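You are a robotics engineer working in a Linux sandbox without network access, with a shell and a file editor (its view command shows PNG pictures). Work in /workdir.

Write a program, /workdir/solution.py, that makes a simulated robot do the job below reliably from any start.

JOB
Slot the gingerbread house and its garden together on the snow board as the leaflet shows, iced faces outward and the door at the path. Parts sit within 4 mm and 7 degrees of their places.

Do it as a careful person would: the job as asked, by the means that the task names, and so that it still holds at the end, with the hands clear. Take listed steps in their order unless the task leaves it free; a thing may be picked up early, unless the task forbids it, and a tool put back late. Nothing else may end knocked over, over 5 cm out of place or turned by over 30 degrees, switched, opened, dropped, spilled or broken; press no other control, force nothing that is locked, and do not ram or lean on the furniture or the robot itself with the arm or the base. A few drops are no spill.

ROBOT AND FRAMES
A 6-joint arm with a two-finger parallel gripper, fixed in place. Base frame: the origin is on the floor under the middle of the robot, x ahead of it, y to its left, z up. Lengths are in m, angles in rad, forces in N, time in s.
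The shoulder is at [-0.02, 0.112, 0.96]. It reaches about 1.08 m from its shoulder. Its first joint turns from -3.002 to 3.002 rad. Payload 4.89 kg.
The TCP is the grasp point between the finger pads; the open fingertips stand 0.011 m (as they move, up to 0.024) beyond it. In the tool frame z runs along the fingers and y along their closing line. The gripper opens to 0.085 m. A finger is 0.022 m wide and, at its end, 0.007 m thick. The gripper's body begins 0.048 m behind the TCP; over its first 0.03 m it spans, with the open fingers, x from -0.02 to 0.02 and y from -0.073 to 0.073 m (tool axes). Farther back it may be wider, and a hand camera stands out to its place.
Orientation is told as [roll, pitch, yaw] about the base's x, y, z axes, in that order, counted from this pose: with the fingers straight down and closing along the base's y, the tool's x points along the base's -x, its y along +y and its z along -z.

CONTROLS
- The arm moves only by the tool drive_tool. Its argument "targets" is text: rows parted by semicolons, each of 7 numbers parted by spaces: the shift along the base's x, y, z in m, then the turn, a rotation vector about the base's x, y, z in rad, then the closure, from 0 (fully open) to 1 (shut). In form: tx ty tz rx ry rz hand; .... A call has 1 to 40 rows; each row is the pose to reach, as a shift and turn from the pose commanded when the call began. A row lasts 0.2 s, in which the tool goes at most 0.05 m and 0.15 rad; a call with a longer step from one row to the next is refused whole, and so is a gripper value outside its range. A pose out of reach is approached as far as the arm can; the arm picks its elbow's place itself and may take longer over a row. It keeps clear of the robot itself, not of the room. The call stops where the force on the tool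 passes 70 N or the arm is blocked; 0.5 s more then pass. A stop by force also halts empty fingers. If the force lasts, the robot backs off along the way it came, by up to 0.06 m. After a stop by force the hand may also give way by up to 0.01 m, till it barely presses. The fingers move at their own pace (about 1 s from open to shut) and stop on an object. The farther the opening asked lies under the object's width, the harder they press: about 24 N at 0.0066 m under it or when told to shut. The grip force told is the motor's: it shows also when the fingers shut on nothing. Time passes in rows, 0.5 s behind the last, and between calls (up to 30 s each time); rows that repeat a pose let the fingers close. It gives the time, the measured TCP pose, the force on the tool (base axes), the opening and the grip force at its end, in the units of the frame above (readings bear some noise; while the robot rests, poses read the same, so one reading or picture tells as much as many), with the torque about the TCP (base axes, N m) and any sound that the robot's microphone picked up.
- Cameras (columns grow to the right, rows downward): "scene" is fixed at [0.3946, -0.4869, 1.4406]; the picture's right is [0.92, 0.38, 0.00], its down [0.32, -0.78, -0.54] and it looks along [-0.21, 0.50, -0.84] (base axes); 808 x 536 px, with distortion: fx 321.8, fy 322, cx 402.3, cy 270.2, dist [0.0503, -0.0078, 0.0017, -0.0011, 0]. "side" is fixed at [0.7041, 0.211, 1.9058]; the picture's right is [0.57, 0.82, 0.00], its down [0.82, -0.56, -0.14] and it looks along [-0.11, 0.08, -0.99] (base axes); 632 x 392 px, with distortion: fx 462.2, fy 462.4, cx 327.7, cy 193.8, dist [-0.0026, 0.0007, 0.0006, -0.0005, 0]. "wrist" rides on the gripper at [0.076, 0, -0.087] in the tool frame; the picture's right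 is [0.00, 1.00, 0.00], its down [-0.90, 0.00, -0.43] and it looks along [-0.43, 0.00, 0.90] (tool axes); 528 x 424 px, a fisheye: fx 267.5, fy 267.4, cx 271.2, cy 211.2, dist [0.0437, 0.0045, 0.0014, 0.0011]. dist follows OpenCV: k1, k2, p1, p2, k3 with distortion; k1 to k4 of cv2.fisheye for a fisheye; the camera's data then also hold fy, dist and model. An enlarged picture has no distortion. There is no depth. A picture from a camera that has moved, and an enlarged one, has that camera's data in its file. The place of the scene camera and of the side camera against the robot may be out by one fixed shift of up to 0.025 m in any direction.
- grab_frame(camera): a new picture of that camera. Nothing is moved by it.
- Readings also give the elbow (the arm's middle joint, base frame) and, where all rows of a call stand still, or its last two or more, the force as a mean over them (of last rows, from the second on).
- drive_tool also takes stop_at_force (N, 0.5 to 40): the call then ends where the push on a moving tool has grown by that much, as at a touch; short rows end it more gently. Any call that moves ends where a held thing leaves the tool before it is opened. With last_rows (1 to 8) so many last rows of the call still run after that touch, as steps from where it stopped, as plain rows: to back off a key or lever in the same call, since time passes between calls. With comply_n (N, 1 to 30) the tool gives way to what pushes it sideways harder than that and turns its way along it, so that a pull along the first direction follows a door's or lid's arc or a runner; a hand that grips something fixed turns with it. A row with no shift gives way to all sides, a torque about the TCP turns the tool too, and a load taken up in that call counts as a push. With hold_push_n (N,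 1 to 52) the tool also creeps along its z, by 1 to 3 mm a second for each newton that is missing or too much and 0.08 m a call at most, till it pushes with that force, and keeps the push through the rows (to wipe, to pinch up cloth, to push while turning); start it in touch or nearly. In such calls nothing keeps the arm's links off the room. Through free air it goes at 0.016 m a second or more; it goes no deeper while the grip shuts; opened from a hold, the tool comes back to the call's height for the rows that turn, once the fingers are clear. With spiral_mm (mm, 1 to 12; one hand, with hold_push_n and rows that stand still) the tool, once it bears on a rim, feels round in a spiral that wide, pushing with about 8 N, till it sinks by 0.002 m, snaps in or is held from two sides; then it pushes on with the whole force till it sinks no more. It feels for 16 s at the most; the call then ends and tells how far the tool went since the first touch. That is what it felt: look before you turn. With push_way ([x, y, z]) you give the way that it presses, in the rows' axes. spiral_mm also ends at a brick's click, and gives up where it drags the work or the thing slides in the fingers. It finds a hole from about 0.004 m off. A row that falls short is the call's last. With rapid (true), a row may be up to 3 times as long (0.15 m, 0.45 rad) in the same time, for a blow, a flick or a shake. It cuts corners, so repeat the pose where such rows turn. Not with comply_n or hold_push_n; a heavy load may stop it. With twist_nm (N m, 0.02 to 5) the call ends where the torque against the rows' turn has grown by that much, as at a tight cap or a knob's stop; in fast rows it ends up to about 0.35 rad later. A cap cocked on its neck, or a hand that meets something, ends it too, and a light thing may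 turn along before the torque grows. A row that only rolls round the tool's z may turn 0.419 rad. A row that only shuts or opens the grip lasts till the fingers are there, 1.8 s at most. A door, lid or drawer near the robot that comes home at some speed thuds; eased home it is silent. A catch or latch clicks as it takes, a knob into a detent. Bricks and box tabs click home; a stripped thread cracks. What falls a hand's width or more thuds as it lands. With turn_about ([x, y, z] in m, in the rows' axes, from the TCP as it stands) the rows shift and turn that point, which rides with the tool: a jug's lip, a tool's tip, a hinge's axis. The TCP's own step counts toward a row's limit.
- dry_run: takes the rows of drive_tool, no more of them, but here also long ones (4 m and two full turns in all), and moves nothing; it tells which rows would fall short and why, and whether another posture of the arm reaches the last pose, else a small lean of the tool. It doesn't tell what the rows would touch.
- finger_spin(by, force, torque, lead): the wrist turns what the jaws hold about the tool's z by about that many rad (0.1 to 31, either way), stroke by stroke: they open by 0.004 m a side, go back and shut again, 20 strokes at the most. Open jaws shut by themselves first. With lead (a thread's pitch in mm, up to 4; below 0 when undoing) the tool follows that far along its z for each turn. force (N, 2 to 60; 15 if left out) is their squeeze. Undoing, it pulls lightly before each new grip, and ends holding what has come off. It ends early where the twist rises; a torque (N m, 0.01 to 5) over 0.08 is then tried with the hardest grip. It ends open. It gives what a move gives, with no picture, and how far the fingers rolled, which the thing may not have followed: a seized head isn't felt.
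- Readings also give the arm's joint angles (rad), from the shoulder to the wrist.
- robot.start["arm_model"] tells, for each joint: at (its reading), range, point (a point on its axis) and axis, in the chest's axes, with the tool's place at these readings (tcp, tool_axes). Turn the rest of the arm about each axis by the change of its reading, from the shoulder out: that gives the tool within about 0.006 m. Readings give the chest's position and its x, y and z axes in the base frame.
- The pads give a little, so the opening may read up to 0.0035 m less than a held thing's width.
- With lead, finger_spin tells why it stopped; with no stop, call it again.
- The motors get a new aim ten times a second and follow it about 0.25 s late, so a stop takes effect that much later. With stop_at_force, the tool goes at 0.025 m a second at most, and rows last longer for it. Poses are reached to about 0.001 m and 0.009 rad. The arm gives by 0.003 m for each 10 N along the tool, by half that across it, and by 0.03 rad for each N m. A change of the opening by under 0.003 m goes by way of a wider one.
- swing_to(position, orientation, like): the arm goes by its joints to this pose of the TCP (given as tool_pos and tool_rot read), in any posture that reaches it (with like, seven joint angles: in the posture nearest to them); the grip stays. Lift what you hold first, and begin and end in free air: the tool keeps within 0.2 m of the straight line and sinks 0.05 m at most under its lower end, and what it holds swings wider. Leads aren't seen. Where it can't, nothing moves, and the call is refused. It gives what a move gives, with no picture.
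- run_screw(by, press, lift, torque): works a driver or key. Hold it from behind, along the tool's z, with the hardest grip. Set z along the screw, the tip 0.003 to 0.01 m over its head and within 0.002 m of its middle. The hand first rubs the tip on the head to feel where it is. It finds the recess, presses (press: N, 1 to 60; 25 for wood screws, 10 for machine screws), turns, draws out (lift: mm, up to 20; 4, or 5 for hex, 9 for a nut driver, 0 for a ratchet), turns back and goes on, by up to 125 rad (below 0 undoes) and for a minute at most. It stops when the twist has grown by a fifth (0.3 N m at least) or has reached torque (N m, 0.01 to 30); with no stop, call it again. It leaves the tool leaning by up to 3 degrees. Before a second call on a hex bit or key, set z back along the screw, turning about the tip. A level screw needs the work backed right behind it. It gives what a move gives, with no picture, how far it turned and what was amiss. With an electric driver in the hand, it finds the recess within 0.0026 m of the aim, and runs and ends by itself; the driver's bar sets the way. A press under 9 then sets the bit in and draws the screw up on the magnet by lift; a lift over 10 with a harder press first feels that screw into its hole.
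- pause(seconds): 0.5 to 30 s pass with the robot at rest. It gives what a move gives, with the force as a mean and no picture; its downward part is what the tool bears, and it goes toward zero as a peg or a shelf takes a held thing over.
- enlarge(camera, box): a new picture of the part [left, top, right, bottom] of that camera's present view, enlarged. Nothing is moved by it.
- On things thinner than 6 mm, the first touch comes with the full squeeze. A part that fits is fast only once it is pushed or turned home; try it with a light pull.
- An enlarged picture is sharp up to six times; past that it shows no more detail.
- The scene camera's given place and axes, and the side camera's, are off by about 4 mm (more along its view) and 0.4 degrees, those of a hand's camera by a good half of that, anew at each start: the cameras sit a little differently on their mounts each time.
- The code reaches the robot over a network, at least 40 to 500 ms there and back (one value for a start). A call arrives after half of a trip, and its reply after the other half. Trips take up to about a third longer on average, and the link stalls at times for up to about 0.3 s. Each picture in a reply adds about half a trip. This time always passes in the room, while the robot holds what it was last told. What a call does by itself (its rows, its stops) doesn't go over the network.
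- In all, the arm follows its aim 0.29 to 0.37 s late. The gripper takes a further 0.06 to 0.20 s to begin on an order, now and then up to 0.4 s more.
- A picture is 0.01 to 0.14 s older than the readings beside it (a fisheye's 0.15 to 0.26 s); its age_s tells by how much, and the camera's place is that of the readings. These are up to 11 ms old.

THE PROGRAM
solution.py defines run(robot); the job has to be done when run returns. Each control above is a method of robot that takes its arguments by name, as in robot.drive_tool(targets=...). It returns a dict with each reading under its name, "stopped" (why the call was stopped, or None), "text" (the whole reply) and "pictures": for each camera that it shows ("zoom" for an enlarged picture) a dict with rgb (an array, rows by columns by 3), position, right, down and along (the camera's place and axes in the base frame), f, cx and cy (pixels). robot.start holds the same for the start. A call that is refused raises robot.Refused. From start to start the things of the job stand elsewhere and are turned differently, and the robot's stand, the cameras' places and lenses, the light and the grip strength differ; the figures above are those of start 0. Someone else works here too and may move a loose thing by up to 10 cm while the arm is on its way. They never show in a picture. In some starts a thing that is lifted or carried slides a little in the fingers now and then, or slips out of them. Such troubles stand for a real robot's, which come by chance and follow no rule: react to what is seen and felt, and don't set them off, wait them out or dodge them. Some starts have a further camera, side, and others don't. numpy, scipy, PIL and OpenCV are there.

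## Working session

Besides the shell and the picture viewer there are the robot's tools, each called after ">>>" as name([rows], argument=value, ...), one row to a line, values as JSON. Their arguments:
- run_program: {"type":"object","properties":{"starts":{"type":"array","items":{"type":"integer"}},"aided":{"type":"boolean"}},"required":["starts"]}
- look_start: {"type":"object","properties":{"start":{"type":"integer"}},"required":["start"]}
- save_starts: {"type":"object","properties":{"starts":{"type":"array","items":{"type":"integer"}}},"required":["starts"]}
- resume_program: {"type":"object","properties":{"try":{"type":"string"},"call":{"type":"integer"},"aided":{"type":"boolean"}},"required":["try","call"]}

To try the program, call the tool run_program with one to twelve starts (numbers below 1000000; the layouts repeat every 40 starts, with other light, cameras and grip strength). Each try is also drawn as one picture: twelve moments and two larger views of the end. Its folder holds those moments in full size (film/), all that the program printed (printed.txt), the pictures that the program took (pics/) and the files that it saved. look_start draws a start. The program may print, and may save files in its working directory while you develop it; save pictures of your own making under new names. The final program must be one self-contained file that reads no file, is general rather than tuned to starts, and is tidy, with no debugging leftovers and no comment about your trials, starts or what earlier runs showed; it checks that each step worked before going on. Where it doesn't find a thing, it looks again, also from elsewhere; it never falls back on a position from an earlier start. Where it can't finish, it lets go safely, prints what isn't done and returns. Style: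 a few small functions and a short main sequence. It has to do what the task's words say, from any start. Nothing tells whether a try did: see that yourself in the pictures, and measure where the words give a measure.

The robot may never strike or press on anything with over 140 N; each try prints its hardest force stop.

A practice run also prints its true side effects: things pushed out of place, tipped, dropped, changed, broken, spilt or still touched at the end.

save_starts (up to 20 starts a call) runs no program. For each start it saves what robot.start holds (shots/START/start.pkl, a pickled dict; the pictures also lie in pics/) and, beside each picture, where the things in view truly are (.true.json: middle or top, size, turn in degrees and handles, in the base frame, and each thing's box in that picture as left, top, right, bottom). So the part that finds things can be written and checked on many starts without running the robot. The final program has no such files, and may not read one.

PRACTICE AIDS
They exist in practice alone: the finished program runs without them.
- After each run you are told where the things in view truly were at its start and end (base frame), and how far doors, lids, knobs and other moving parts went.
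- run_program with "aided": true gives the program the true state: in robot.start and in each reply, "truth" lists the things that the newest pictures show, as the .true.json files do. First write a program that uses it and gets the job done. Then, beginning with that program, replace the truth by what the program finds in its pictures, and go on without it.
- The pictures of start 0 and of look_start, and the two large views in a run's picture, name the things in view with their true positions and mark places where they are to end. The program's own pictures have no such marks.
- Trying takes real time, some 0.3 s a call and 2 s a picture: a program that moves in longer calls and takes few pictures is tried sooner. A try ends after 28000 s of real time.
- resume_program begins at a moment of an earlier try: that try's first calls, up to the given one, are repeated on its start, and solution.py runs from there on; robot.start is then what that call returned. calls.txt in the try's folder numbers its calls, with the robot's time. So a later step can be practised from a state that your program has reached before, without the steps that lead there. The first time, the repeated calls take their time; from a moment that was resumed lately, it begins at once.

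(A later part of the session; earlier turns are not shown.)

```bash
cd /workdir && ls -la && cat src/a_core.py && cat src/b_shapes.py
```

```text
total 7452
drwxr-xr-x  7 agent agent    4096 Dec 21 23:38 .
drwxr-xr-x 22 root  root     4096 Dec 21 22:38 ..
-rw-r--r--  1 agent agent     248 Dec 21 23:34 cal0.npy
-rw-r--r--  1 agent agent    1820 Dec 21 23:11 geo.py
-rw-r--r--  1 agent agent     636 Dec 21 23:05 grid.py
-rw-r--r--  1 agent agent    2043 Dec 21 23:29 lib0.py
-rw-r--r--  1 agent agent     611 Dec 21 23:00 mont.py
drwxr-xr-x  2 agent agent    4096 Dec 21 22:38 pics
drwxr-xr-x  9 agent agent    4096 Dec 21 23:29 runs
drwxr-xr-x 42 agent agent    4096 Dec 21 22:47 shots
-rw-r--r--  1 agent agent     234 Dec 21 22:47 show.py
-rw-r--r--  1 agent agent    6227 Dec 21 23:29 solution.py
drwxr-xr-x  2 agent agent    4096 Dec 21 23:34 src
drwxr-xr-x  3 agent agent    4096 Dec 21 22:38 start0
-rw-r--r--  1 agent agent     853 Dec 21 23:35 t1.py
-rw-r--r--  1 agent agent    3100 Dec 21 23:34 t2.py
-rw-r--r--  1 agent agent     776 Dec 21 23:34 t3.py
-rw-r--r--  1 agent agent    1102 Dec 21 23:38 t4.py
-rw-r--r--  1 agent agent     597 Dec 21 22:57 tab.py
-rw-r--r--  1 agent agent 4815331 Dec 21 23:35 tmp_m.png
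-rw-r--r--  1 agent agent 2727741 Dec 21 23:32 tmp_n.png
"""Builds the gingerbread house and its garden in the order of the leaflet.

All lengths are in mm and all poses are 4 x 4 matrices. Things are found by fitting the edges of
their shapes to pictures of the hand camera, which is first calibrated on the snow board.
"""
import cv2
import numpy as np
from scipy.ndimage import gaussian_filter1d
from scipy.spatial.transform import Rotation

X, Y, Z = np.eye(3)
deg = np.radians
inv = np.linalg.inv
norm = np.linalg.norm


class Trouble(Exception):
    """A step could not be done."""


# ---------------------------------------------------------------- poses

def pose(position=(0, 0, 0), turn=(0, 0, 0)):
    matrix = np.eye(4)
    matrix[:3, :3] = Rotation.from_rotvec(np.array(turn, float)).as_matrix()
    matrix[:3, 3] = position
    return matrix


def frame(position, x_axis, z_axis):
    matrix = pose(position)
    z_axis = unit(z_axis)
    y_axis = unit(np.cross(z_axis, x_axis))
    matrix[:3, :3] = np.column_stack([np.cross(y_axis, z_axis), y_axis, z_axis])
    return matrix


def shift(x=0.0, y=0.0, z=0.0):
    return pose((x, y, z))


def spin(axis, angle):
    return pose(turn=np.asarray(axis) * angle)


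def unit(vector):
    return np.asarray(vector, float) / norm(vector, axis=-1, keepdims=True)


def apply(matrix, points):
    return np.asarray(points, float) @ matrix[:3, :3].T + matrix[:3, 3]


def turn_of(matrix):
    return Rotation.from_matrix(matrix[:3, :3]).as_rotvec()


def heading(vector):
    return np.arctan2(vector[1], vector[0])


def wrap(angle):
    return (angle + np.pi) % (2 * np.pi) - np.pi


def apart(a, b):
    """Distance and angle between two poses."""
    return norm(a[:3, 3] - b[:3, 3]), norm(turn_of(inv(a) @ b))


# ---------------------------------------------------------------- shapes

class Prism:
    """An outline with holes in the xy plane, drawn out along z."""
    GRAIN = 0.25

    def __init__(self, outline, z_range, holes=()):
        self.rings = [self.wound(outline, 1)] + [self.wound(hole, -1) for hole in holes]
        self.low = np.append(self.rings[0].min(0), z_range[0])
        self.high = np.append(self.rings[0].max(0), z_range[1])
        size = np.ceil((self.high - self.low)[1::-1] / self.GRAIN).astype(int) + 1
        self.mask = np.zeros(size, np.uint8)
        for ring, value in zip(self.rings, [1] + [0] * len(holes)):
            cv2.fillPoly(self.mask, [np.int32(np.round((ring - self.low[:2]) / self.GRAIN))], value)
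        self.inset = cv2.distanceTransform(np.pad(self.mask, 1), cv2.DIST_L2, 3)[1:-1, 1:-1] * self.GRAIN

    @staticmethod
    def wound(ring, sense):
        ring = np.array(ring, float)
        return ring if sense * cv2.contourArea(np.float32(ring), True) > 0 else ring[::-1]

    def depth(self, points):
        """How deep the points lie inside; 0 for those outside."""
        cell = np.round((points[..., :2] - self.low[:2]) / self.GRAIN).astype(int)
        cell = np.clip(cell, 0, np.array(self.mask.shape[::-1]) - 1)
        boxed = np.minimum(points - self.low, self.high - points).min(-1)
        return np.maximum(0, np.minimum(self.inset[cell[..., 1], cell[..., 0]], boxed))

    def hides(self, points, eye):
        ray = eye - points + 1e-9
        ends = np.stack([(self.low - points) / ray, (self.high - points) / ray])
        enter, leave = np.maximum(ends.min(0).max(1), 0), np.minimum(ends.max(0).min(1), 1)
        hidden = leave > enter
        steps = enter[hidden, None] + (leave - enter)[hidden, None] * np.linspace(0.02, 0.98, 30)
        hidden[hidden] = self.depth(points[hidden, None] + steps[..., None] * ray[hidden, None]).max(1) > 0.45
        return hidden

    def edges(self, eye):
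        """Start, end and outward direction of the edges that the eye sees against something else."""
        found = []
        for ring in self.rings:
            a, b = np.pad(ring, ((0, 0), (0, 1))), np.pad(np.roll(ring, -1, 0), ((0, 0), (0, 1)))
            normal = unit(np.cross(b - a, Z))
            faces = np.sum((eye - a) * normal, 1) > 0
            for z, up in ((self.low[2], -Z), (self.high[2], Z)):
                cap = (eye[2] - z) * up[2] > 0
                found += [(a[i] + z * Z, b[i] + z * Z, normal[i] + up, faces[i] == cap)
                          for i in range(len(a)) if faces[i] or cap]
            found += [(a[i] + self.low[2] * Z, a[i] + self.high[2] * Z, normal[i] + normal[i - 1],
                       faces[i] == faces[i - 1])
                      for i in range(len(a)) if (faces[i] or faces[i - 1])
                      and np.cross(normal[i - 1], normal[i])[2] > 0.2]
        return found


def box(x, y, width, height):
    return [(x + i * width / 2, y + j * height / 2) for i, j in ((-1, -1), (1, -1), (1, 1), (-1, 1))]


def mirrored(half):
    return list(half) + [(-x, y) for x, y in half[::-1] if x]
```

```bash
cd /workdir && cat geo.py lib0.py tab.py t2.py t4.py grid.py; ls runs shots | head -80
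```

```text
import numpy as np, cv2
def cam_axes(pic): return np.array([pic['right'],pic['down'],pic['along']],float)
def project(pic,P):
    q=(np.asarray(P,float)-pic['position'])@cam_axes(pic).T
    x,y,z=q[...,0],q[...,1],q[...,2]
    m=pic.get('model'); k=pic.get('dist')
    if m=='fisheye':
        r=np.hypot(x,y)+1e-12; t=np.arctan2(r,z); t2=t*t
        d=t*(1+t2*(k[0]+t2*(k[1]+t2*(k[2]+t2*k[3]))))/r
        u,v=x*d,y*d
    else:
        u,v=x/z,y/z
        if m=='radial':
            r2=u*u+v*v; g=1+r2*(k[0]+r2*(k[1]+r2*k[4]))
            u,v=u*g+2*k[2]*u*v+k[3]*(r2+2*u*u), v*g+k[2]*(r2+2*v*v)+2*k[3]*u*v
    return np.stack([pic['f']*u+pic['cx'],pic.get('fy',pic['f'])*v+pic['cy']],-1)
def rectify(pic,o,ex,ey,xr,yr,res=0.25,grid=10):
    """xr,yr in mm; ey is up"""
    xs=np.arange(xr[0],xr[1],res); ys=np.arange(yr[1],yr[0],-res)
    X,Y=np.meshgrid(xs,ys)
    P=np.array(o)+X[...,None]*1e-3*np.array(ex)+Y[...,None]*1e-3*np.array(ey)
    uv=project(pic,P).astype(np.float32)
    im=cv2.remap(pic['rgb'][:,:,::-1].copy(),uv[...,0],uv[...,1],cv2.INTER_CUBIC)
    if grid:
        ov=im.copy()
        for x in range(int(np.ceil(xr[0]/grid))*grid,int(xr[1]),grid):
            c=int(round((x-xr[0])/res)); cv2.line(ov,(c,0),(c,im.shape[0]),(0,255,255) if x else (0,0,255),1)
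        for y in range(int(np.ceil(yr[0]/grid))*grid,int(yr[1]),grid):
            c=int(round((yr[1]-y)/res)); cv2.line(ov,(0,c),(im.shape[1],c),(0,255,255) if y else (0,0,255),1)
        im=cv2.addWeighted(im,.7,ov,.3,0)
        for x in range(int(np.ceil(xr[0]/grid))*grid,int(xr[1]),grid):
            cv2.putText(im,str(x),(int((x-xr[0])/res)-8,10),0,.33,(255,0,255),1)
        for y in range(int(np.ceil(yr[0]/grid))*grid,int(yr[1]),grid):
            cv2.putText(im,str(y),(0,int((yr[1]-y)/res)+4),0,.33,(255,0,255),1)
    return im
import numpy as np, pickle
from scipy.spatial.transform import Rotation as Rot
R0=np.diag([-1.,1,-1])
def ori(roll=0,pitch=0,yaw=0): return Rot.from_euler('xyz',[roll,pitch,yaw]).as_matrix()@R0
class Arm:
    def __init__(s,robot):
        s.r=robot; s.last=robot.start; s.grip=0.; s.log=[]
    def pose(s): return np.array(s.last['tool_pos']), ori(*s.last['tool_rot'])
    def go(s,p,R=None,grip=None,step=0.04,astep=0.12,hold=1,**kw):
        p0,Rc=s.pose()
        if R is None: R=Rc
        if grip is not None: s.grip=grip
        d=np.array(p)-p0; w=Rot.from_matrix(R@Rc.T).as_rotvec()
        n=int(max(1,np.ceil(np.linalg.norm(d)/step),np.ceil(np.linalg.norm(w)/astep)))
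        rows=[list(d*k/n)+list(w*k/n)+[s.grip] for k in list(range(1,n+1))+[n]*hold]
        s.last=s.r.drive_tool(targets='; '.join(' '.join('%.5f'%v for v in r) for r in rows),**kw)
        p1,R1=s.pose()
        if s.last['stopped']: print('go',np.round(p,4),s.last['stopped'])
        return s.last
    def snap(s,box=None,cam='wrist',tag=''):
        o=s.r.grab_frame(camera=cam) if box is None else s.r.enlarge(camera=cam,box=box)
        pic=list(o['pictures'].values())[0]
        s.log.append(dict(tag=tag,pic=dict(pic),pos=s.last['tool_pos'],rot=s.last['tool_rot'],w=s.last['grip_width'],truth=o.get('truth')))
        return pic
    def save(s): pickle.dump(s.log,open('log.pkl','wb'))
def zoom_on(a,robot,cam,P,half,tag=''):
    pic=robot.start['pictures'][cam]
    if cam=='wrist':
        pic=dict(pic); p,R=a.pose(); pic['position']=p+R@np.array([.076,0,-.087]); pic['right']=R[:,1]; pic['down']=R@np.array([-.902,0,-.431]); pic['along']=R@np.array([-.431,0,.902])
    c=project(pic,P); d=np.linalg.norm(np.array(P)-pic['position']); h=half/d*pic['f']
    H,W=pic['rgb'].shape[:2]
    asp=1 if cam=='wrist' else W/H
    return a.snap([max(0,int(c[0]-h*asp)),max(0,int(c[1]-h)),min(W,int(c[0]+h*asp)),min(H,int(c[1]+h))],cam,tag)
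def find(T,name,key=None):
    L=[t for t in T if name in t['name']]
    return L[0] if key is None else min(L,key=key)
import pickle,sys,json,glob
import numpy as np
def truth(s):
    out=[]
    for f in sorted(glob.glob(f'shots/{s}/pics/*.true.json')):
        for t in json.load(open(f))['things']:
            if not any(o['name']==t['name'] and o['centre']==t['centre'] for o in out): out.append(t)
    return out
if __name__=='__main__':
  for s in range(40):
    d=pickle.load(open(f'shots/{s}/start.pkl','rb'))
    T=truth(s)
    b=[(t['centre'],t['size'],t['yaw']) for t in T if 'board' in t['name']]
    print(s,'tool',d['tool_pos'],d['tool_rot'],'chest',d['chest position'][2],len(d['pictures']),b,len(T))
import pickle,time
exec(open('src/a_core.py').read()+open('src/b_shapes.py').read())
from scipy.optimize import least_squares
from geo import project
np.set_printoptions(suppress=True,precision=3,linewidth=150)
L=[e for e in pickle.load(open('runs/009_start0/log.pkl','rb')) if e['tag']=='board']
# rectangles in board frame (x = -world y, y = world x)
rects=np.array([[0,0,274,215],[-64,35,8.2,130],[20,35,8.2,130],[97,-10,62,8.2],[-97,-81.5,62,8.2],[53,-81.5,62,8.2],[-48,-81.5,5,5],[4,-81.5,5,5]],float)
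def samples():
    S=[]
    for k,r in enumerate(rects):
        for ax,sg in ((0,1),(0,-1),(1,1),(1,-1)):
            ln=r[3-ax]; n=max(2,int(ln/(8 if k else 12)))
            for t in np.linspace(-.5,.5,n+2)[1:-1]*min(1,(ln-2.5)/ln*1.2): S.append((k,ax,sg,t))
    return np.array(S)
S=samples(); K=S[:,0].astype(int); AX=S[:,1].astype(int)
def pts(rects):
    r=rects[K]; P=np.zeros((len(S),3)); i=np.arange(len(S))
    P[i,AX]=r[i,AX]+S[:,2]*r[i,2+AX]/2; P[i,1-AX]=r[i,1-AX]+S[:,3]*r[i,3-AX]
    return P
Tn=np.zeros((len(S),3)); Tn[np.arange(len(S)),1-AX]=1
Nn=np.zeros((len(S),3)); Nn[np.arange(len(S)),AX]=S[:,2]*np.where(K==0,1,-1)
def proj(e,x,P):
    p=dict(e['pic']); C=np.eye(4); C[:3,:3]=np.array([p['right'],p['down'],p['along']]).T; C[:3,3]=p['position']*1e3
    C=C@pose(x[4:7],x[7:10]*1e-2)
    p.update(position=C[:3,3],right=C[:3,0],down=C[:3,1],along=C[:3,2],f=p['f']*(1+x[10]*1e-2),fy=p.get('fy',p['f'])*(1+x[10]*1e-2))
    uv=project(p,apply(pose([640+x[0],300+x[1],756+x[2]],Z*(-np.pi/2+x[3]*1e-2)),P))
    return uv+(x[11:13] if 'model' not in p else x[13:15])
def run(L,freeshape,freef):
  x=np.zeros(15); R=rects.copy()
  for rng in (7,3,2,2):
    M=[]
    for e in L:
        P=pts(R); uv=proj(e,x,P); t=unit(proj(e,x,P+Tn*.1)-uv); n=t[:,::-1]*[1,-1]; n*=np.sign(np.sum(n*(proj(e,x,P+Nn*.1)-uv),1))[:,None]
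        s=np.arange(-rng-2,rng+2.01,.25); q=(uv[:,None]+s[None,:,None]*n[:,None]).astype(np.float32)
        g=cv2.remap(e['pic']['rgb'].astype(np.float32).mean(2),q[...,0],q[...,1],cv2.INTER_CUBIC)
        d=-gaussian_filter1d(g,2.5,axis=1,order=1)*4; j=d[:,8:-8].argmax(1)+8; i=np.arange(len(j))
        off=s[j]+.25*.5*(d[i,j-1]-d[i,j+1])/(d[i,j-1]-2*d[i,j]+d[i,j+1]-1e-9)
        H,W=e['pic']['rgb'].shape[:2]
        ok=(d[i,j]>12)&(uv>6).all(1)&(uv<[W-6,H-6]).all(1)&(abs(off)<rng)
        M.append((uv+off[:,None]*n,n,ok))
    def res(v,split=False):
        Rr=R.copy(); Rr[1:]=v[15:].reshape(-1,4); P=pts(Rr)
        r=[np.sum((proj(e,v[:15],P)-m)*n,1)[ok] for e,(m,n,ok) in zip(L,M)]
        if split: return r
        return np.concatenate(r+[(v[15:]-rects[1:].ravel())*(1e-3 if freeshape else 1e3),v[10:15]*(1e-2 if freef else 1e3)])
    v=least_squares(res,np.r_[x,R[1:].ravel()],loss='soft_l1',f_scale=.2).x; x=v[:15]; R[1:]=v[15:].reshape(-1,4)
  print('board',x[:4],'mount',x[4:10],'f,c',x[10:]); print(np.array([np.median(abs(r)) for r in res(v,True)]))
  if freeshape: print(R.round(2).tolist())
  return x
if __name__=='__main__':
  x=run(L[1::2],1,0); np.save('cal0.npy',x); run(L[1::2],1,1); run(L[0::2],1,0); run(L[0::2],1,1); run(L,1,1)
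exec(open('src/a_core.py').read())
from tab import truth
def slack(p,z):
    w=p-242*z; r=w[:2]-[60,0]; q1=heading(r)-np.arcsin(127/norm(r)); a=np.array([-np.sin(q1),np.cos(q1),0]); n=unit(np.cross(z,a))
    return 817-norm(w-100*n-127*a-[60,0,960])
for s in range(40):
    out=[]
    for t in truth(s):
        c=np.array(t['centre'])*1e3; y=deg(t['yaw']); al=np.array([np.cos(y),np.sin(y),0]); n=t['name']
        if any(k in n for k in('wall','gable','fir','fence')):
            p=np.array([c[0],c[1],t['foot_top_z'][1]*1e3+(0 if 'gable' in n else 6)+14])
            v=slack(p,-Z)
            if v<15:
                b=max((slack(p-(np.sin(l)*al)*0,-Z*np.cos(l)+al*np.sin(l)),np.degrees(l)) for l in deg(np.arange(-50,51,10)))
                out.append('%s %.0f lean->%.0f@%.0f'%(n[-10:],v,*b))
        elif any(k in n for k in('roof','lolli','pepper')):
            p=np.array([c[0],c[1],775]); rad=unit([c[0]-60,c[1],0])
            need=[l for l in range(0,70,5) if slack(p,-Z*np.cos(deg(l))+rad*np.sin(deg(l)))>10][0]
            if need: out.append('%s %d'%(n[-10:],need))
    print(s,out)
import sys,cv2,numpy as np
# usage: grid.py out ncols scale files...
out=sys.argv[1]; n=int(sys.argv[2]); sc=float(sys.argv[3]); fs=sys.argv[4:]
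ims=[cv2.imread(f) for f in fs]
ims=[cv2.resize(i,None,fx=sc,fy=sc,interpolation=cv2.INTER_AREA if sc<1 else cv2.INTER_CUBIC) for i in ims]
H=max(i.shape[0] for i in ims);W=max(i.shape[1] for i in ims)
cs=[]
for f,i in zip(fs,ims):
    c=np.zeros((H,W,3),np.uint8);c[:i.shape[0],:i.shape[1]]=i
    cv2.putText(c,f.split('/')[-1][:-4],(4,14),0,0.45,(0,255,255),1);cs.append(c)
while len(cs)%n: cs.append(cs[0]*0)
cv2.imwrite(out,np.vstack([np.hstack(cs[i:i+n]) for i in range(0,len(cs),n)]))
runs:
003_start0
004_start15
005_start0
006_start0
007_start0
008_start0
009_start0

shots:
0
1
10
11
12
13
14
15
16
17
18
19
2
20
21
22
23
24
25
26
27
28
29
3
30
31
32
33
34
35
36
37
38
39
4
5
6
7
8
9
```

View /workdir/start0/pics/000_scene.png

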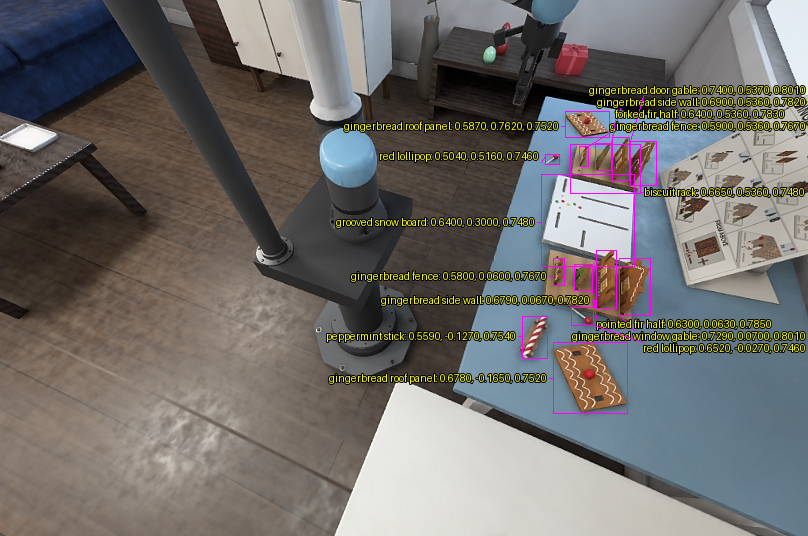

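```bash
cd /workdir && ls shots/0/pics runs/009_start0/pics | head -100; cat shots/0/pics/*scene.true.json | head -c 5000; cat solution.py
```

```text
runs/009_start0/pics:
000_scene.json
000_scene.png
000_side.json
000_side.png
000_wrist.json
000_wrist.png
002_wrist.json
002_wrist.png
003_zoom.json
003_zoom.png
006_wrist.json
006_wrist.png
007_zoom.json
007_zoom.png
010_wrist.json
010_wrist.png
011_zoom.json
011_zoom.png
013_wrist.json
013_wrist.png
015_zoom.json
015_zoom.png
017_wrist.json
017_wrist.png
018_zoom.json
018_zoom.png
021_wrist.json
021_wrist.png
022_zoom.json
022_zoom.png
027_zoom.json
027_zoom.png
029_zoom.json
029_zoom.png
033_zoom.json
033_zoom.png
039_zoom.json
039_zoom.png
041_zoom.json
041_zoom.png
045_zoom.json
045_zoom.png
051_zoom.json
051_zoom.png
053_zoom.json
053_zoom.png
057_zoom.json
057_zoom.png
063_zoom.json
063_zoom.png
065_zoom.json
065_zoom.png
068_zoom.json
068_zoom.png
073_zoom.json
073_zoom.png
076_zoom.json
076_zoom.png
078_zoom.json
078_zoom.png
091_zoom.json
091_zoom.png
093_zoom.json
093_zoom.png
113_zoom.json
113_zoom.png
114_zoom.json
114_zoom.png

shots/0/pics:
000_scene.json
000_scene.png
000_scene.true.json
000_side.json
000_side.png
000_side.true.json
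000_wrist.json
000_wrist.png
000_wrist.true.json
{"time_s": 0.0, "things": [{"name": "gingerbread side wall", "centre": [0.69, 0.536, 0.782], "size": [0.128, 0.007, 0.074], "yaw": -90.0, "tilt": 0, "foot_top_z": [0.745, 0.819], "box": [612, 137, 629, 180]}, {"name": "gingerbread door gable", "centre": [0.74, 0.537, 0.801], "size": [0.124, 0.007, 0.112], "yaw": -90.0, "tilt": 0, "foot_top_z": [0.745, 0.857], "box": [630, 141, 656, 185]}, {"name": "gingerbread roof panel", "centre": [0.587, 0.762, 0.752], "size": [0.096, 0.128, 0.024], "yaw": 35.0, "tilt": 0, "foot_top_z": [0.74, 0.764], "box": [565, 111, 609, 137]}, {"name": "gingerbread fence", "centre": [0.59, 0.536, 0.767], "size": [0.06, 0.007, 0.045], "yaw": -90.0, "tilt": 0, "foot_top_z": [0.745, 0.79], "box": [579, 146, 588, 166]}, {"name": "forked fir half", "centre": [0.64, 0.536, 0.783], "size": [0.06, 0.007, 0.077], "yaw": -90.0, "tilt": 0, "foot_top_z": [0.745, 0.822], "box": [595, 143, 611, 170]}, {"name": "red lollipop", "centre": [0.504, 0.516, 0.746], "size": [0.018, 0.018, 0.055], "yaw": 148.0, "tilt": 81, "foot_top_z": [0.733, 0.759], "box": [545, 154, 559, 164]}, {"name": "gingerbread side wall", "centre": [0.679, 0.067, 0.782], "size": [0.128, 0.007, 0.074], "yaw": -86.0, "tilt": 0, "foot_top_z": [0.745, 0.819], "box": [596, 250, 616, 308]}, {"name": "gingerbread window gable", "centre": [0.729, 0.07, 0.801], "size": [0.124, 0.007, 0.112], "yaw": -86.0, "tilt": 0, "foot_top_z": [0.745, 0.857], "box": [619, 258, 650, 315]}, {"name": "gingerbread roof panel", "centre": [0.678, -0.165, 0.752], "size": [0.096, 0.128, 0.024], "yaw": 33.0, "tilt": 0, "foot_top_z": [0.74, 0.764], "box": [553, 342, 627, 413]}, {"name": "gingerbread fence", "centre": [0.58, 0.06, 0.767], "size": [0.06, 0.007, 0.045], "yaw": -86.0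, "tilt": 0, "foot_top_z": [0.745, 0.79], "box": [553, 258, 564, 285]}, {"name": "pointed fir half", "centre": [0.63, 0.063, 0.785], "size": [0.06, 0.007, 0.08], "yaw": -86.0, "tilt": 0, "foot_top_z": [0.745, 0.825], "box": [574, 264, 592, 290]}, {"name": "red lollipop", "centre": [0.652, -0.027, 0.746], "size": [0.018, 0.018, 0.055], "yaw": -152.0, "tilt": 81, "foot_top_z": [0.731, 0.761], "box": [571, 307, 593, 325]}, {"name": "peppermint stick", "centre": [0.559, -0.127, 0.754], "size": [0.012, 0.012, 0.11], "yaw": -13.0, "tilt": 90, "foot_top_z": [0.748, 0.76], "box": [522, 316, 547, 358]}, {"name": "grooved snow board", "centre": [0.64, 0.3, 0.748], "size": [0.274, 0.215, 0.016], "yaw": -90.0, "tilt": 0, "foot_top_z": [0.74, 0.756], "box": [541, 174, 634, 266]}, {"name": "biscuit rack", "centre": [0.665, 0.536, 0.748], "size": [0.15, 0.19, 0.016], "yaw": -90.0, "tilt": 0, "foot_top_z": [0.74, 0.756], "box": [570, 144, 640, 193]}]}import numpy as np, pickle
from scipy.spatial.transform import Rotation as Rot
R0=np.diag([-1.,1,-1])
def ori(roll=0,pitch=0,yaw=0): return Rot.from_euler('xyz',[roll,pitch,yaw]).as_matrix()@R0
class Arm:
    def __init__(s,robot):
        s.r=robot; s.last=robot.start; s.grip=0.; s.log=[]
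    def pose(s): return np.array(s.last['tool_pos']), ori(*s.last['tool_rot'])
    def go(s,p,R=None,grip=None,step=0.04,astep=0.12,hold=1,**kw):
        p0,Rc=s.pose()
        if R is None: R=Rc
        if grip is not None: s.grip=grip
        d=np.array(p)-p0; w=Rot.from_matrix(R@Rc.T).as_rotvec()
        n=int(max(1,np.ceil(np.linalg.norm(d)/step),np.ceil(np.linalg.norm(w)/astep)))
        rows=[list(d*k/n)+list(w*k/n)+[s.grip] for k in list(range(1,n+1))+[n]*hold]
        s.last=s.r.drive_tool(targets='; '.join(' '.join('%.5f'%v for v in r) for r in rows),**kw)
        p1,R1=s.pose()
        if s.last['stopped']: print('go',np.round(p,4),s.last['stopped'])
        return s.last
    def snap(s,box=None,cam='wrist',tag=''):
        o=s.r.grab_frame(camera=cam) if box is None else s.r.enlarge(camera=cam,box=box)
        pic=list(o['pictures'].values())[0]
        s.log.append(dict(tag=tag,pic=dict(pic),pos=s.last['tool_pos'],rot=s.last['tool_rot'],w=s.last['grip_width'],truth=o.get('truth')))
        return pic
    def save(s): pickle.dump(s.log,open('log.pkl','wb'))
def zoom_on(a,robot,cam,P,half,tag=''):
    pic=robot.start['pictures'][cam]
    if cam=='wrist':
        pic=dict(pic); p,R=a.pose(); pic['position']=p+R@np.array([.076,0,-.087]); pic['right']=R[:,1]; pic['down']=R@np.array([-.902,0,-.431]); pic['along']=R@np.array([-.431,0,.902])
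    c=project(pic,P); d=np.linalg.norm(np.array(P)-pic['position']); h=half/d*pic['f']
    H,W=pic['rgb'].shape[:2]
    asp=1 if cam=='wrist' else W/H
    return a.snap([max(0,int(c[0]-h*asp)),max(0,int(c[1]-h)),min(W,int(c[0]+h*asp)),min(H,int(c[1]+h))],cam,tag)
def find(T,name,key=None):
    L=[t for t in T if name in t['name']]
    return L[0] if key is None else min(L,key=key)
import numpy as np, cv2
def cam_axes(pic): return np.array([pic['right'],pic['down'],pic['along']],float)
def project(pic,P):
    q=(np.asarray(P,float)-pic['position'])@cam_axes(pic).T
    x,y,z=q[...,0],q[...,1],q[...,2]
    m=pic.get('model'); k=pic.get('dist')
    if m=='fisheye':
        r=np.hypot(x,y)+1e-12; t=np.arctan2(r,z); t2=t*t
        d=t*(1+t2*(k[0]+t2*(k[1]+t2*(k[2]+t2*k[3]))))/r
        u,v=x*d,y*d
    else:
        u,v=x/z,y/z
        if m=='radial':
            r2=u*u+v*v; g=1+r2*(k[0]+r2*(k[1]+r2*k[4]))
            u,v=u*g+2*k[2]*u*v+k[3]*(r2+2*u*u), v*g+k[2]*(r2+2*v*v)+2*k[3]*u*v
    return np.stack([pic['f']*u+pic['cx'],pic.get('fy',pic['f'])*v+pic['cy']],-1)
def rectify(pic,o,ex,ey,xr,yr,res=0.25,grid=10):
    """xr,yr in mm; ey is up"""
    xs=np.arange(xr[0],xr[1],res); ys=np.arange(yr[1],yr[0],-res)
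    X,Y=np.meshgrid(xs,ys)
    P=np.array(o)+X[...,None]*1e-3*np.array(ex)+Y[...,None]*1e-3*np.array(ey)
    uv=project(pic,P).astype(np.float32)
    im=cv2.remap(pic['rgb'][:,:,::-1].copy(),uv[...,0],uv[...,1],cv2.INTER_CUBIC)
    if grid:
        ov=im.copy()
        for x in range(int(np.ceil(xr[0]/grid))*grid,int(xr[1]),grid):
            c=int(round((x-xr[0])/res)); cv2.line(ov,(c,0),(c,im.shape[0]),(0,255,255) if x else (0,0,255),1)
        for y in range(int(np.ceil(yr[0]/grid))*grid,int(yr[1]),grid):
            c=int(round((yr[1]-y)/res)); cv2.line(ov,(0,c),(im.shape[1],c),(0,255,255) if y else (0,0,255),1)
        im=cv2.addWeighted(im,.7,ov,.3,0)
        for x in range(int(np.ceil(xr[0]/grid))*grid,int(xr[1]),grid):
            cv2.putText(im,str(x),(int((x-xr[0])/res)-8,10),0,.33,(255,0,255),1)
        for y in range(int(np.ceil(yr[0]/grid))*grid,int(yr[1]),grid):
            cv2.putText(im,str(y),(0,int((yr[1]-y)/res)+4),0,.33,(255,0,255),1)
    return im
def camat(a,P,yaw,h,tilt=0.):
    R=ori(0,.445-tilt,yaw); along=R@np.array([-.431,0,.902])
    c=np.array(P)-along*h
    a.go(c-R@np.array([.076,0,-.087]),R,hold=3)
def run(robot):
    a=Arm(robot); T=robot.start['truth']
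    for yaw,h,tilt in ((0,.3,0),(1.57,.22,.445),(-1.57,.22,.445),(0,.2,.445),(-.8,.25,0),(2.6,.3,.3)):
        camat(a,[.64,.3,.756],yaw,h,tilt); a.snap(tag='board'); zoom_on(a,robot,'wrist',[.64,.3,.756],.13,'board')
    for name,h,half in (('roof',.18,.08),('lolli',.17,.035),('pepper',.18,.065)):
        t=find(T,name,lambda t:t['centre'][0]); P=np.array(t['centre'])
        a.go([*a.pose()[0][:2],1.0]); a.go([*P[:2],1.0],ori())
        y=np.radians(t['yaw']); y=(y+np.pi/2)%np.pi-np.pi/2
        camat(a,P,y,h); zoom_on(a,robot,'wrist',P,half,name)
        camat(a,P,y,h,.9); zoom_on(a,robot,'wrist',P,half,name)
        a.go([*P[:2],1.0],ori())
        y=(y+np.pi)%np.pi-np.pi/2
        camat(a,P,y,h,.9); zoom_on(a,robot,'wrist',P,half,name)
    for P in ([.665,.536,.756],[.654,.065,.756]):
        a.go([*a.pose()[0][:2],1.0]); a.go([*P[:2],1.0],ori())
        for yaw,h,tilt in ((0,.28,.2),(-1.57,.26,.3),(1.57,.26,.3)):
            camat(a,P,yaw,h,tilt); zoom_on(a,robot,'wrist',P,.11,'rack')
    C=robot.start['pictures']['scene']['position']
    P=np.array([0.45,-0.1,1.02])
    v=C-(P-[0,0,.05]); el=np.arctan2(v[2],np.hypot(v[0],v[1])); az=np.arctan2(v[1],v[0])
    Rs=ori(-el,0,az+np.pi/2)
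    for name,dz in (('pointed',.004),('forked',.006)):
        t=find(T,name,lambda t:t['centre'][1])
        R=ori(0,0,np.radians(t['yaw']))
        g=np.array([t['centre'][0],t['centre'][1],t['foot_top_z'][1]+dz])
        a.go([*a.pose()[0][:2],0.98],grip=.8); a.go([*g[:2],0.98],R)
        a.go(g+[0,0,.04],R); a.go(g+[0,0,.04],R)
        a.go(g,R)
        a.go(g,R,grip=1-6/85,hold=4); print(a.last['gripper_force'])
        a.go(g+[0,0,.02],R,step=.01); a.go([*g[:2],1.0],R)
        a.go(P,Rs); a.go(P,Rs); print(a.last['gripper_force'])
        zoom_on(a,robot,'scene',P+Rs[:,2]*(t['size'][2]/2+dz),t['size'][2]/2+.02,name+' face')
        zoom_on(a,robot,'wrist',P+Rs[:,2]*(t['size'][2]/2+dz),t['size'][2]/2+.02,name+' edge')
        a.go([*g[:2],1.0],R); a.go(g+[0,0,.02],R); a.go(g+[0,0,.02],R)
        a.go(g,R,stop_at_force=3,step=.001)
        a.go(a.pose()[0],R,grip=.8,hold=3)
        a.go([*g[:2],0.98],R)
    a.save()
```

```bash
cd /workdir && python grid.py tmp_m.png 4 0.8 runs/009_start0/pics/{002_wrist,003_zoom,010_wrist,013_wrist,027_zoom,039_zoom,051_zoom,063_zoom,065_zoom,073_zoom,093_zoom,114_zoom}.png; python -c "
import cv2
for f in ['003_zoom','027_zoom','091_zoom']: print(cv2.imread('runs/009_start0/pics/'+f+'.png').shape)
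print(cv2.imread('tmp_m.png').shape)"; cat runs/009_start0/pics/003_zoom.json; cat runs/009_start0/calls.txt | head -30; ls runs/003_start0/pics runs/004_start15/pics
```

```text
(528, 528, 3)
(528, 528, 3)
(539, 808, 3)
(1266, 1688, 3)
{"position": [0.6398, 0.302, 1.0558], "right": [-0.0031, 1.0, -0.001], "down": [1.0, 0.0031, 0.002], "along": [0.002, -0.001, -1.0], "f": 540.9, "cx": 266.9, "cy": 266.8, "age_s": 0.246}1 3.3 s drive_tool
2 3.6 s grab_frame
3 4.0 s enlarge
4 8.5 s drive_tool
5 8.8 s grab_frame
6 9.1 s enlarge
7 16.2 s drive_tool
8 16.5 s grab_frame
9 16.9 s enlarge
10 21.3 s drive_tool
11 21.6 s grab_frame
12 22.0 s enlarge
13 25.3 s drive_tool
14 25.5 s grab_frame
15 25.9 s enlarge
16 30.8 s drive_tool
17 31.1 s grab_frame
18 31.4 s enlarge
19 33.1 s drive_tool
20 38.6 s drive_tool
21 39.8 s drive_tool
22 40.1 s enlarge
23 43.6 s drive_tool
24 43.9 s enlarge
25 46.2 s drive_tool
26 48.1 s drive_tool
27 48.3 s enlarge
28 49.6 s drive_tool
29 52.4 s drive_tool
30 55.1 s drive_tool
runs/003_start0/pics:
000_scene.json
000_scene.png
000_side.json
000_side.png
000_wrist.json
000_wrist.png
001_zoom.json
001_zoom.png
002_zoom.json
002_zoom.png
003_zoom.json
003_zoom.png
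004_zoom.json
004_zoom.png
005_zoom.json
005_zoom.png

runs/004_start15/pics:
000_scene.json
000_scene.png
000_side.json
000_side.png
000_wrist.json
000_wrist.png
001_zoom.json
001_zoom.png
002_zoom.json
002_zoom.png
003_zoom.json
003_zoom.png
004_zoom.json
004_zoom.png
005_zoom.json
005_zoom.png
006_zoom.json
006_zoom.png
007_zoom.json
007_zoom.png
008_zoom.json
008_zoom.png
```

View /workdir/tmp_m.png

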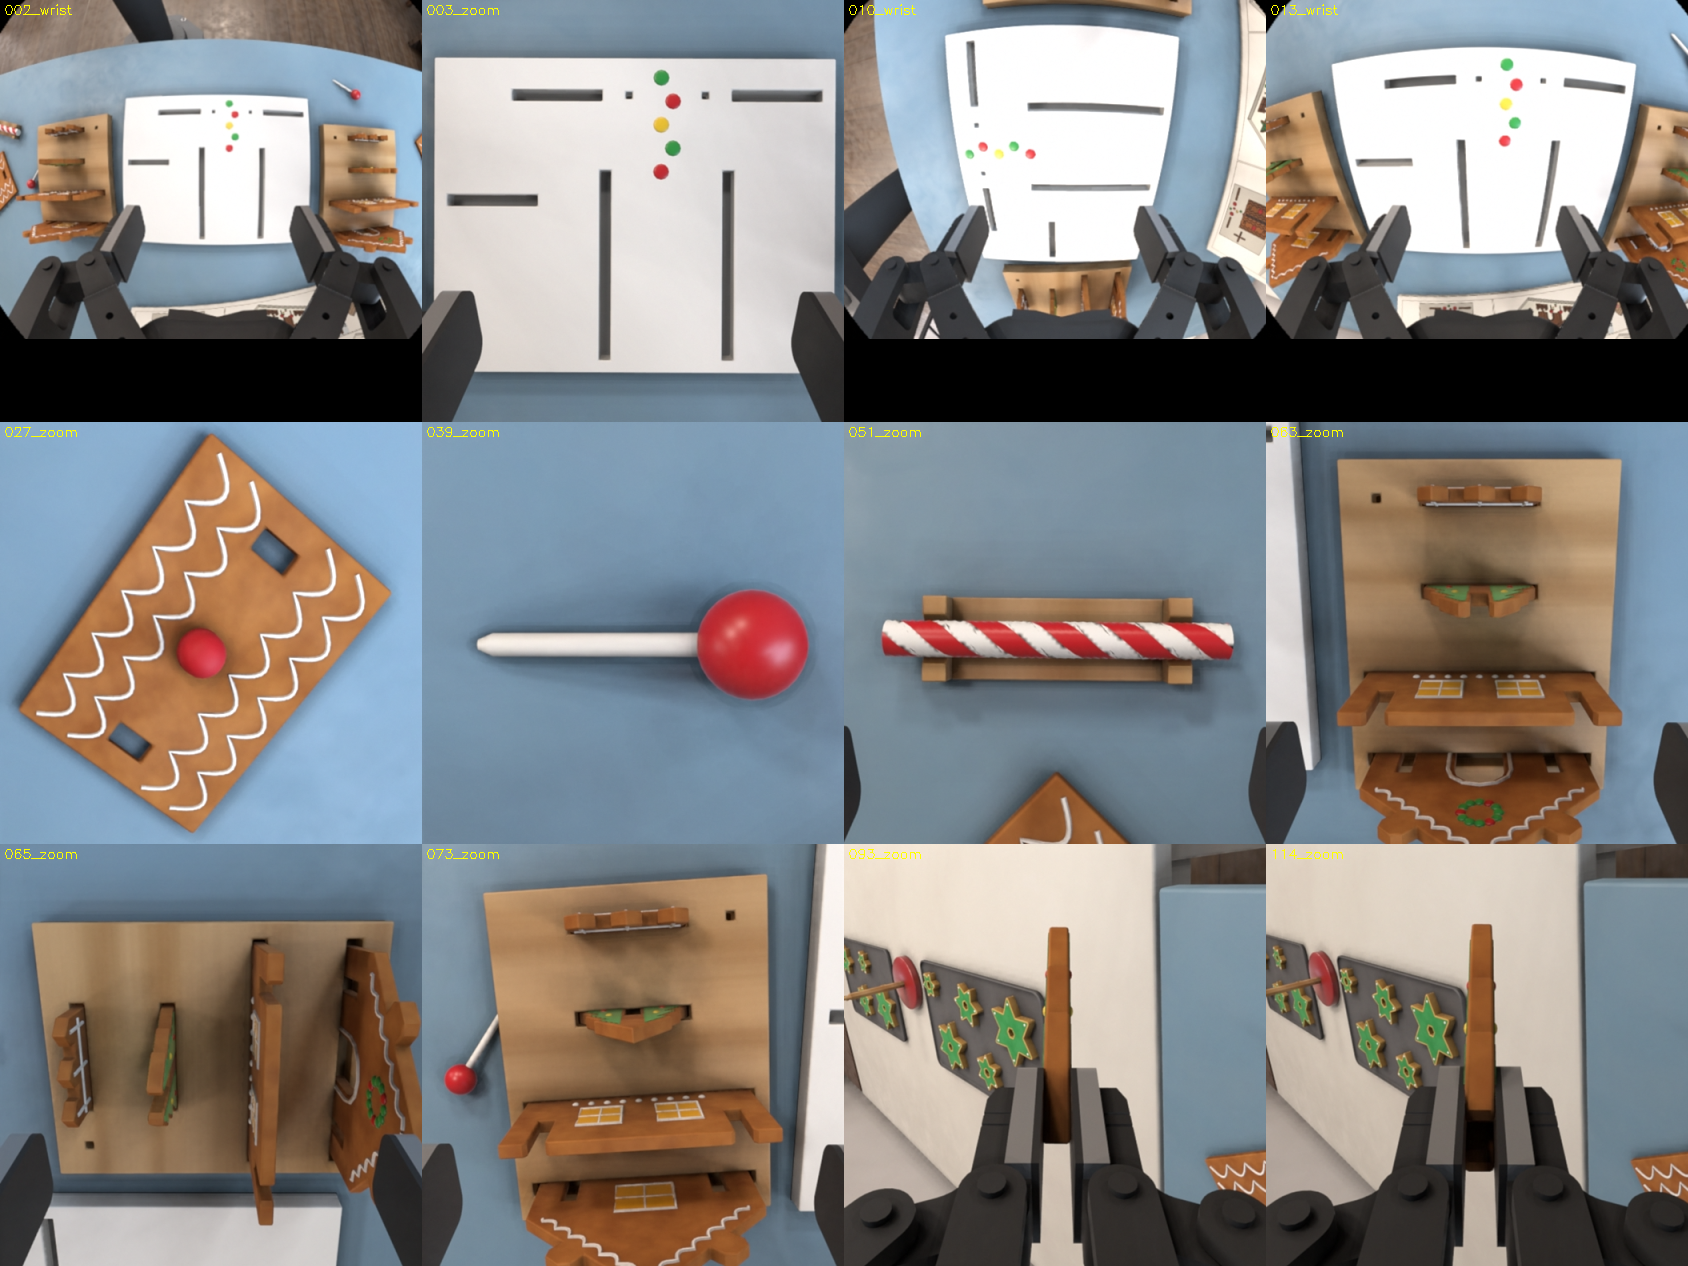

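```bash
cd /workdir && ls runs/005_start0/pics | grep png | tr '\n' ' '; python grid.py tmp_m.png 3 0.75 runs/004_start15/pics/00[1-6]_zoom.png
```

```text
000_scene.png 000_side.png 000_wrist.png 002_wrist.png 004_wrist.png 006_zoom.png 008_wrist.png 009_zoom.png 012_wrist.png 013_zoom.png 015_wrist.png 016_zoom.png 019_wrist.png 020_zoom.png 021_scene.png 
```

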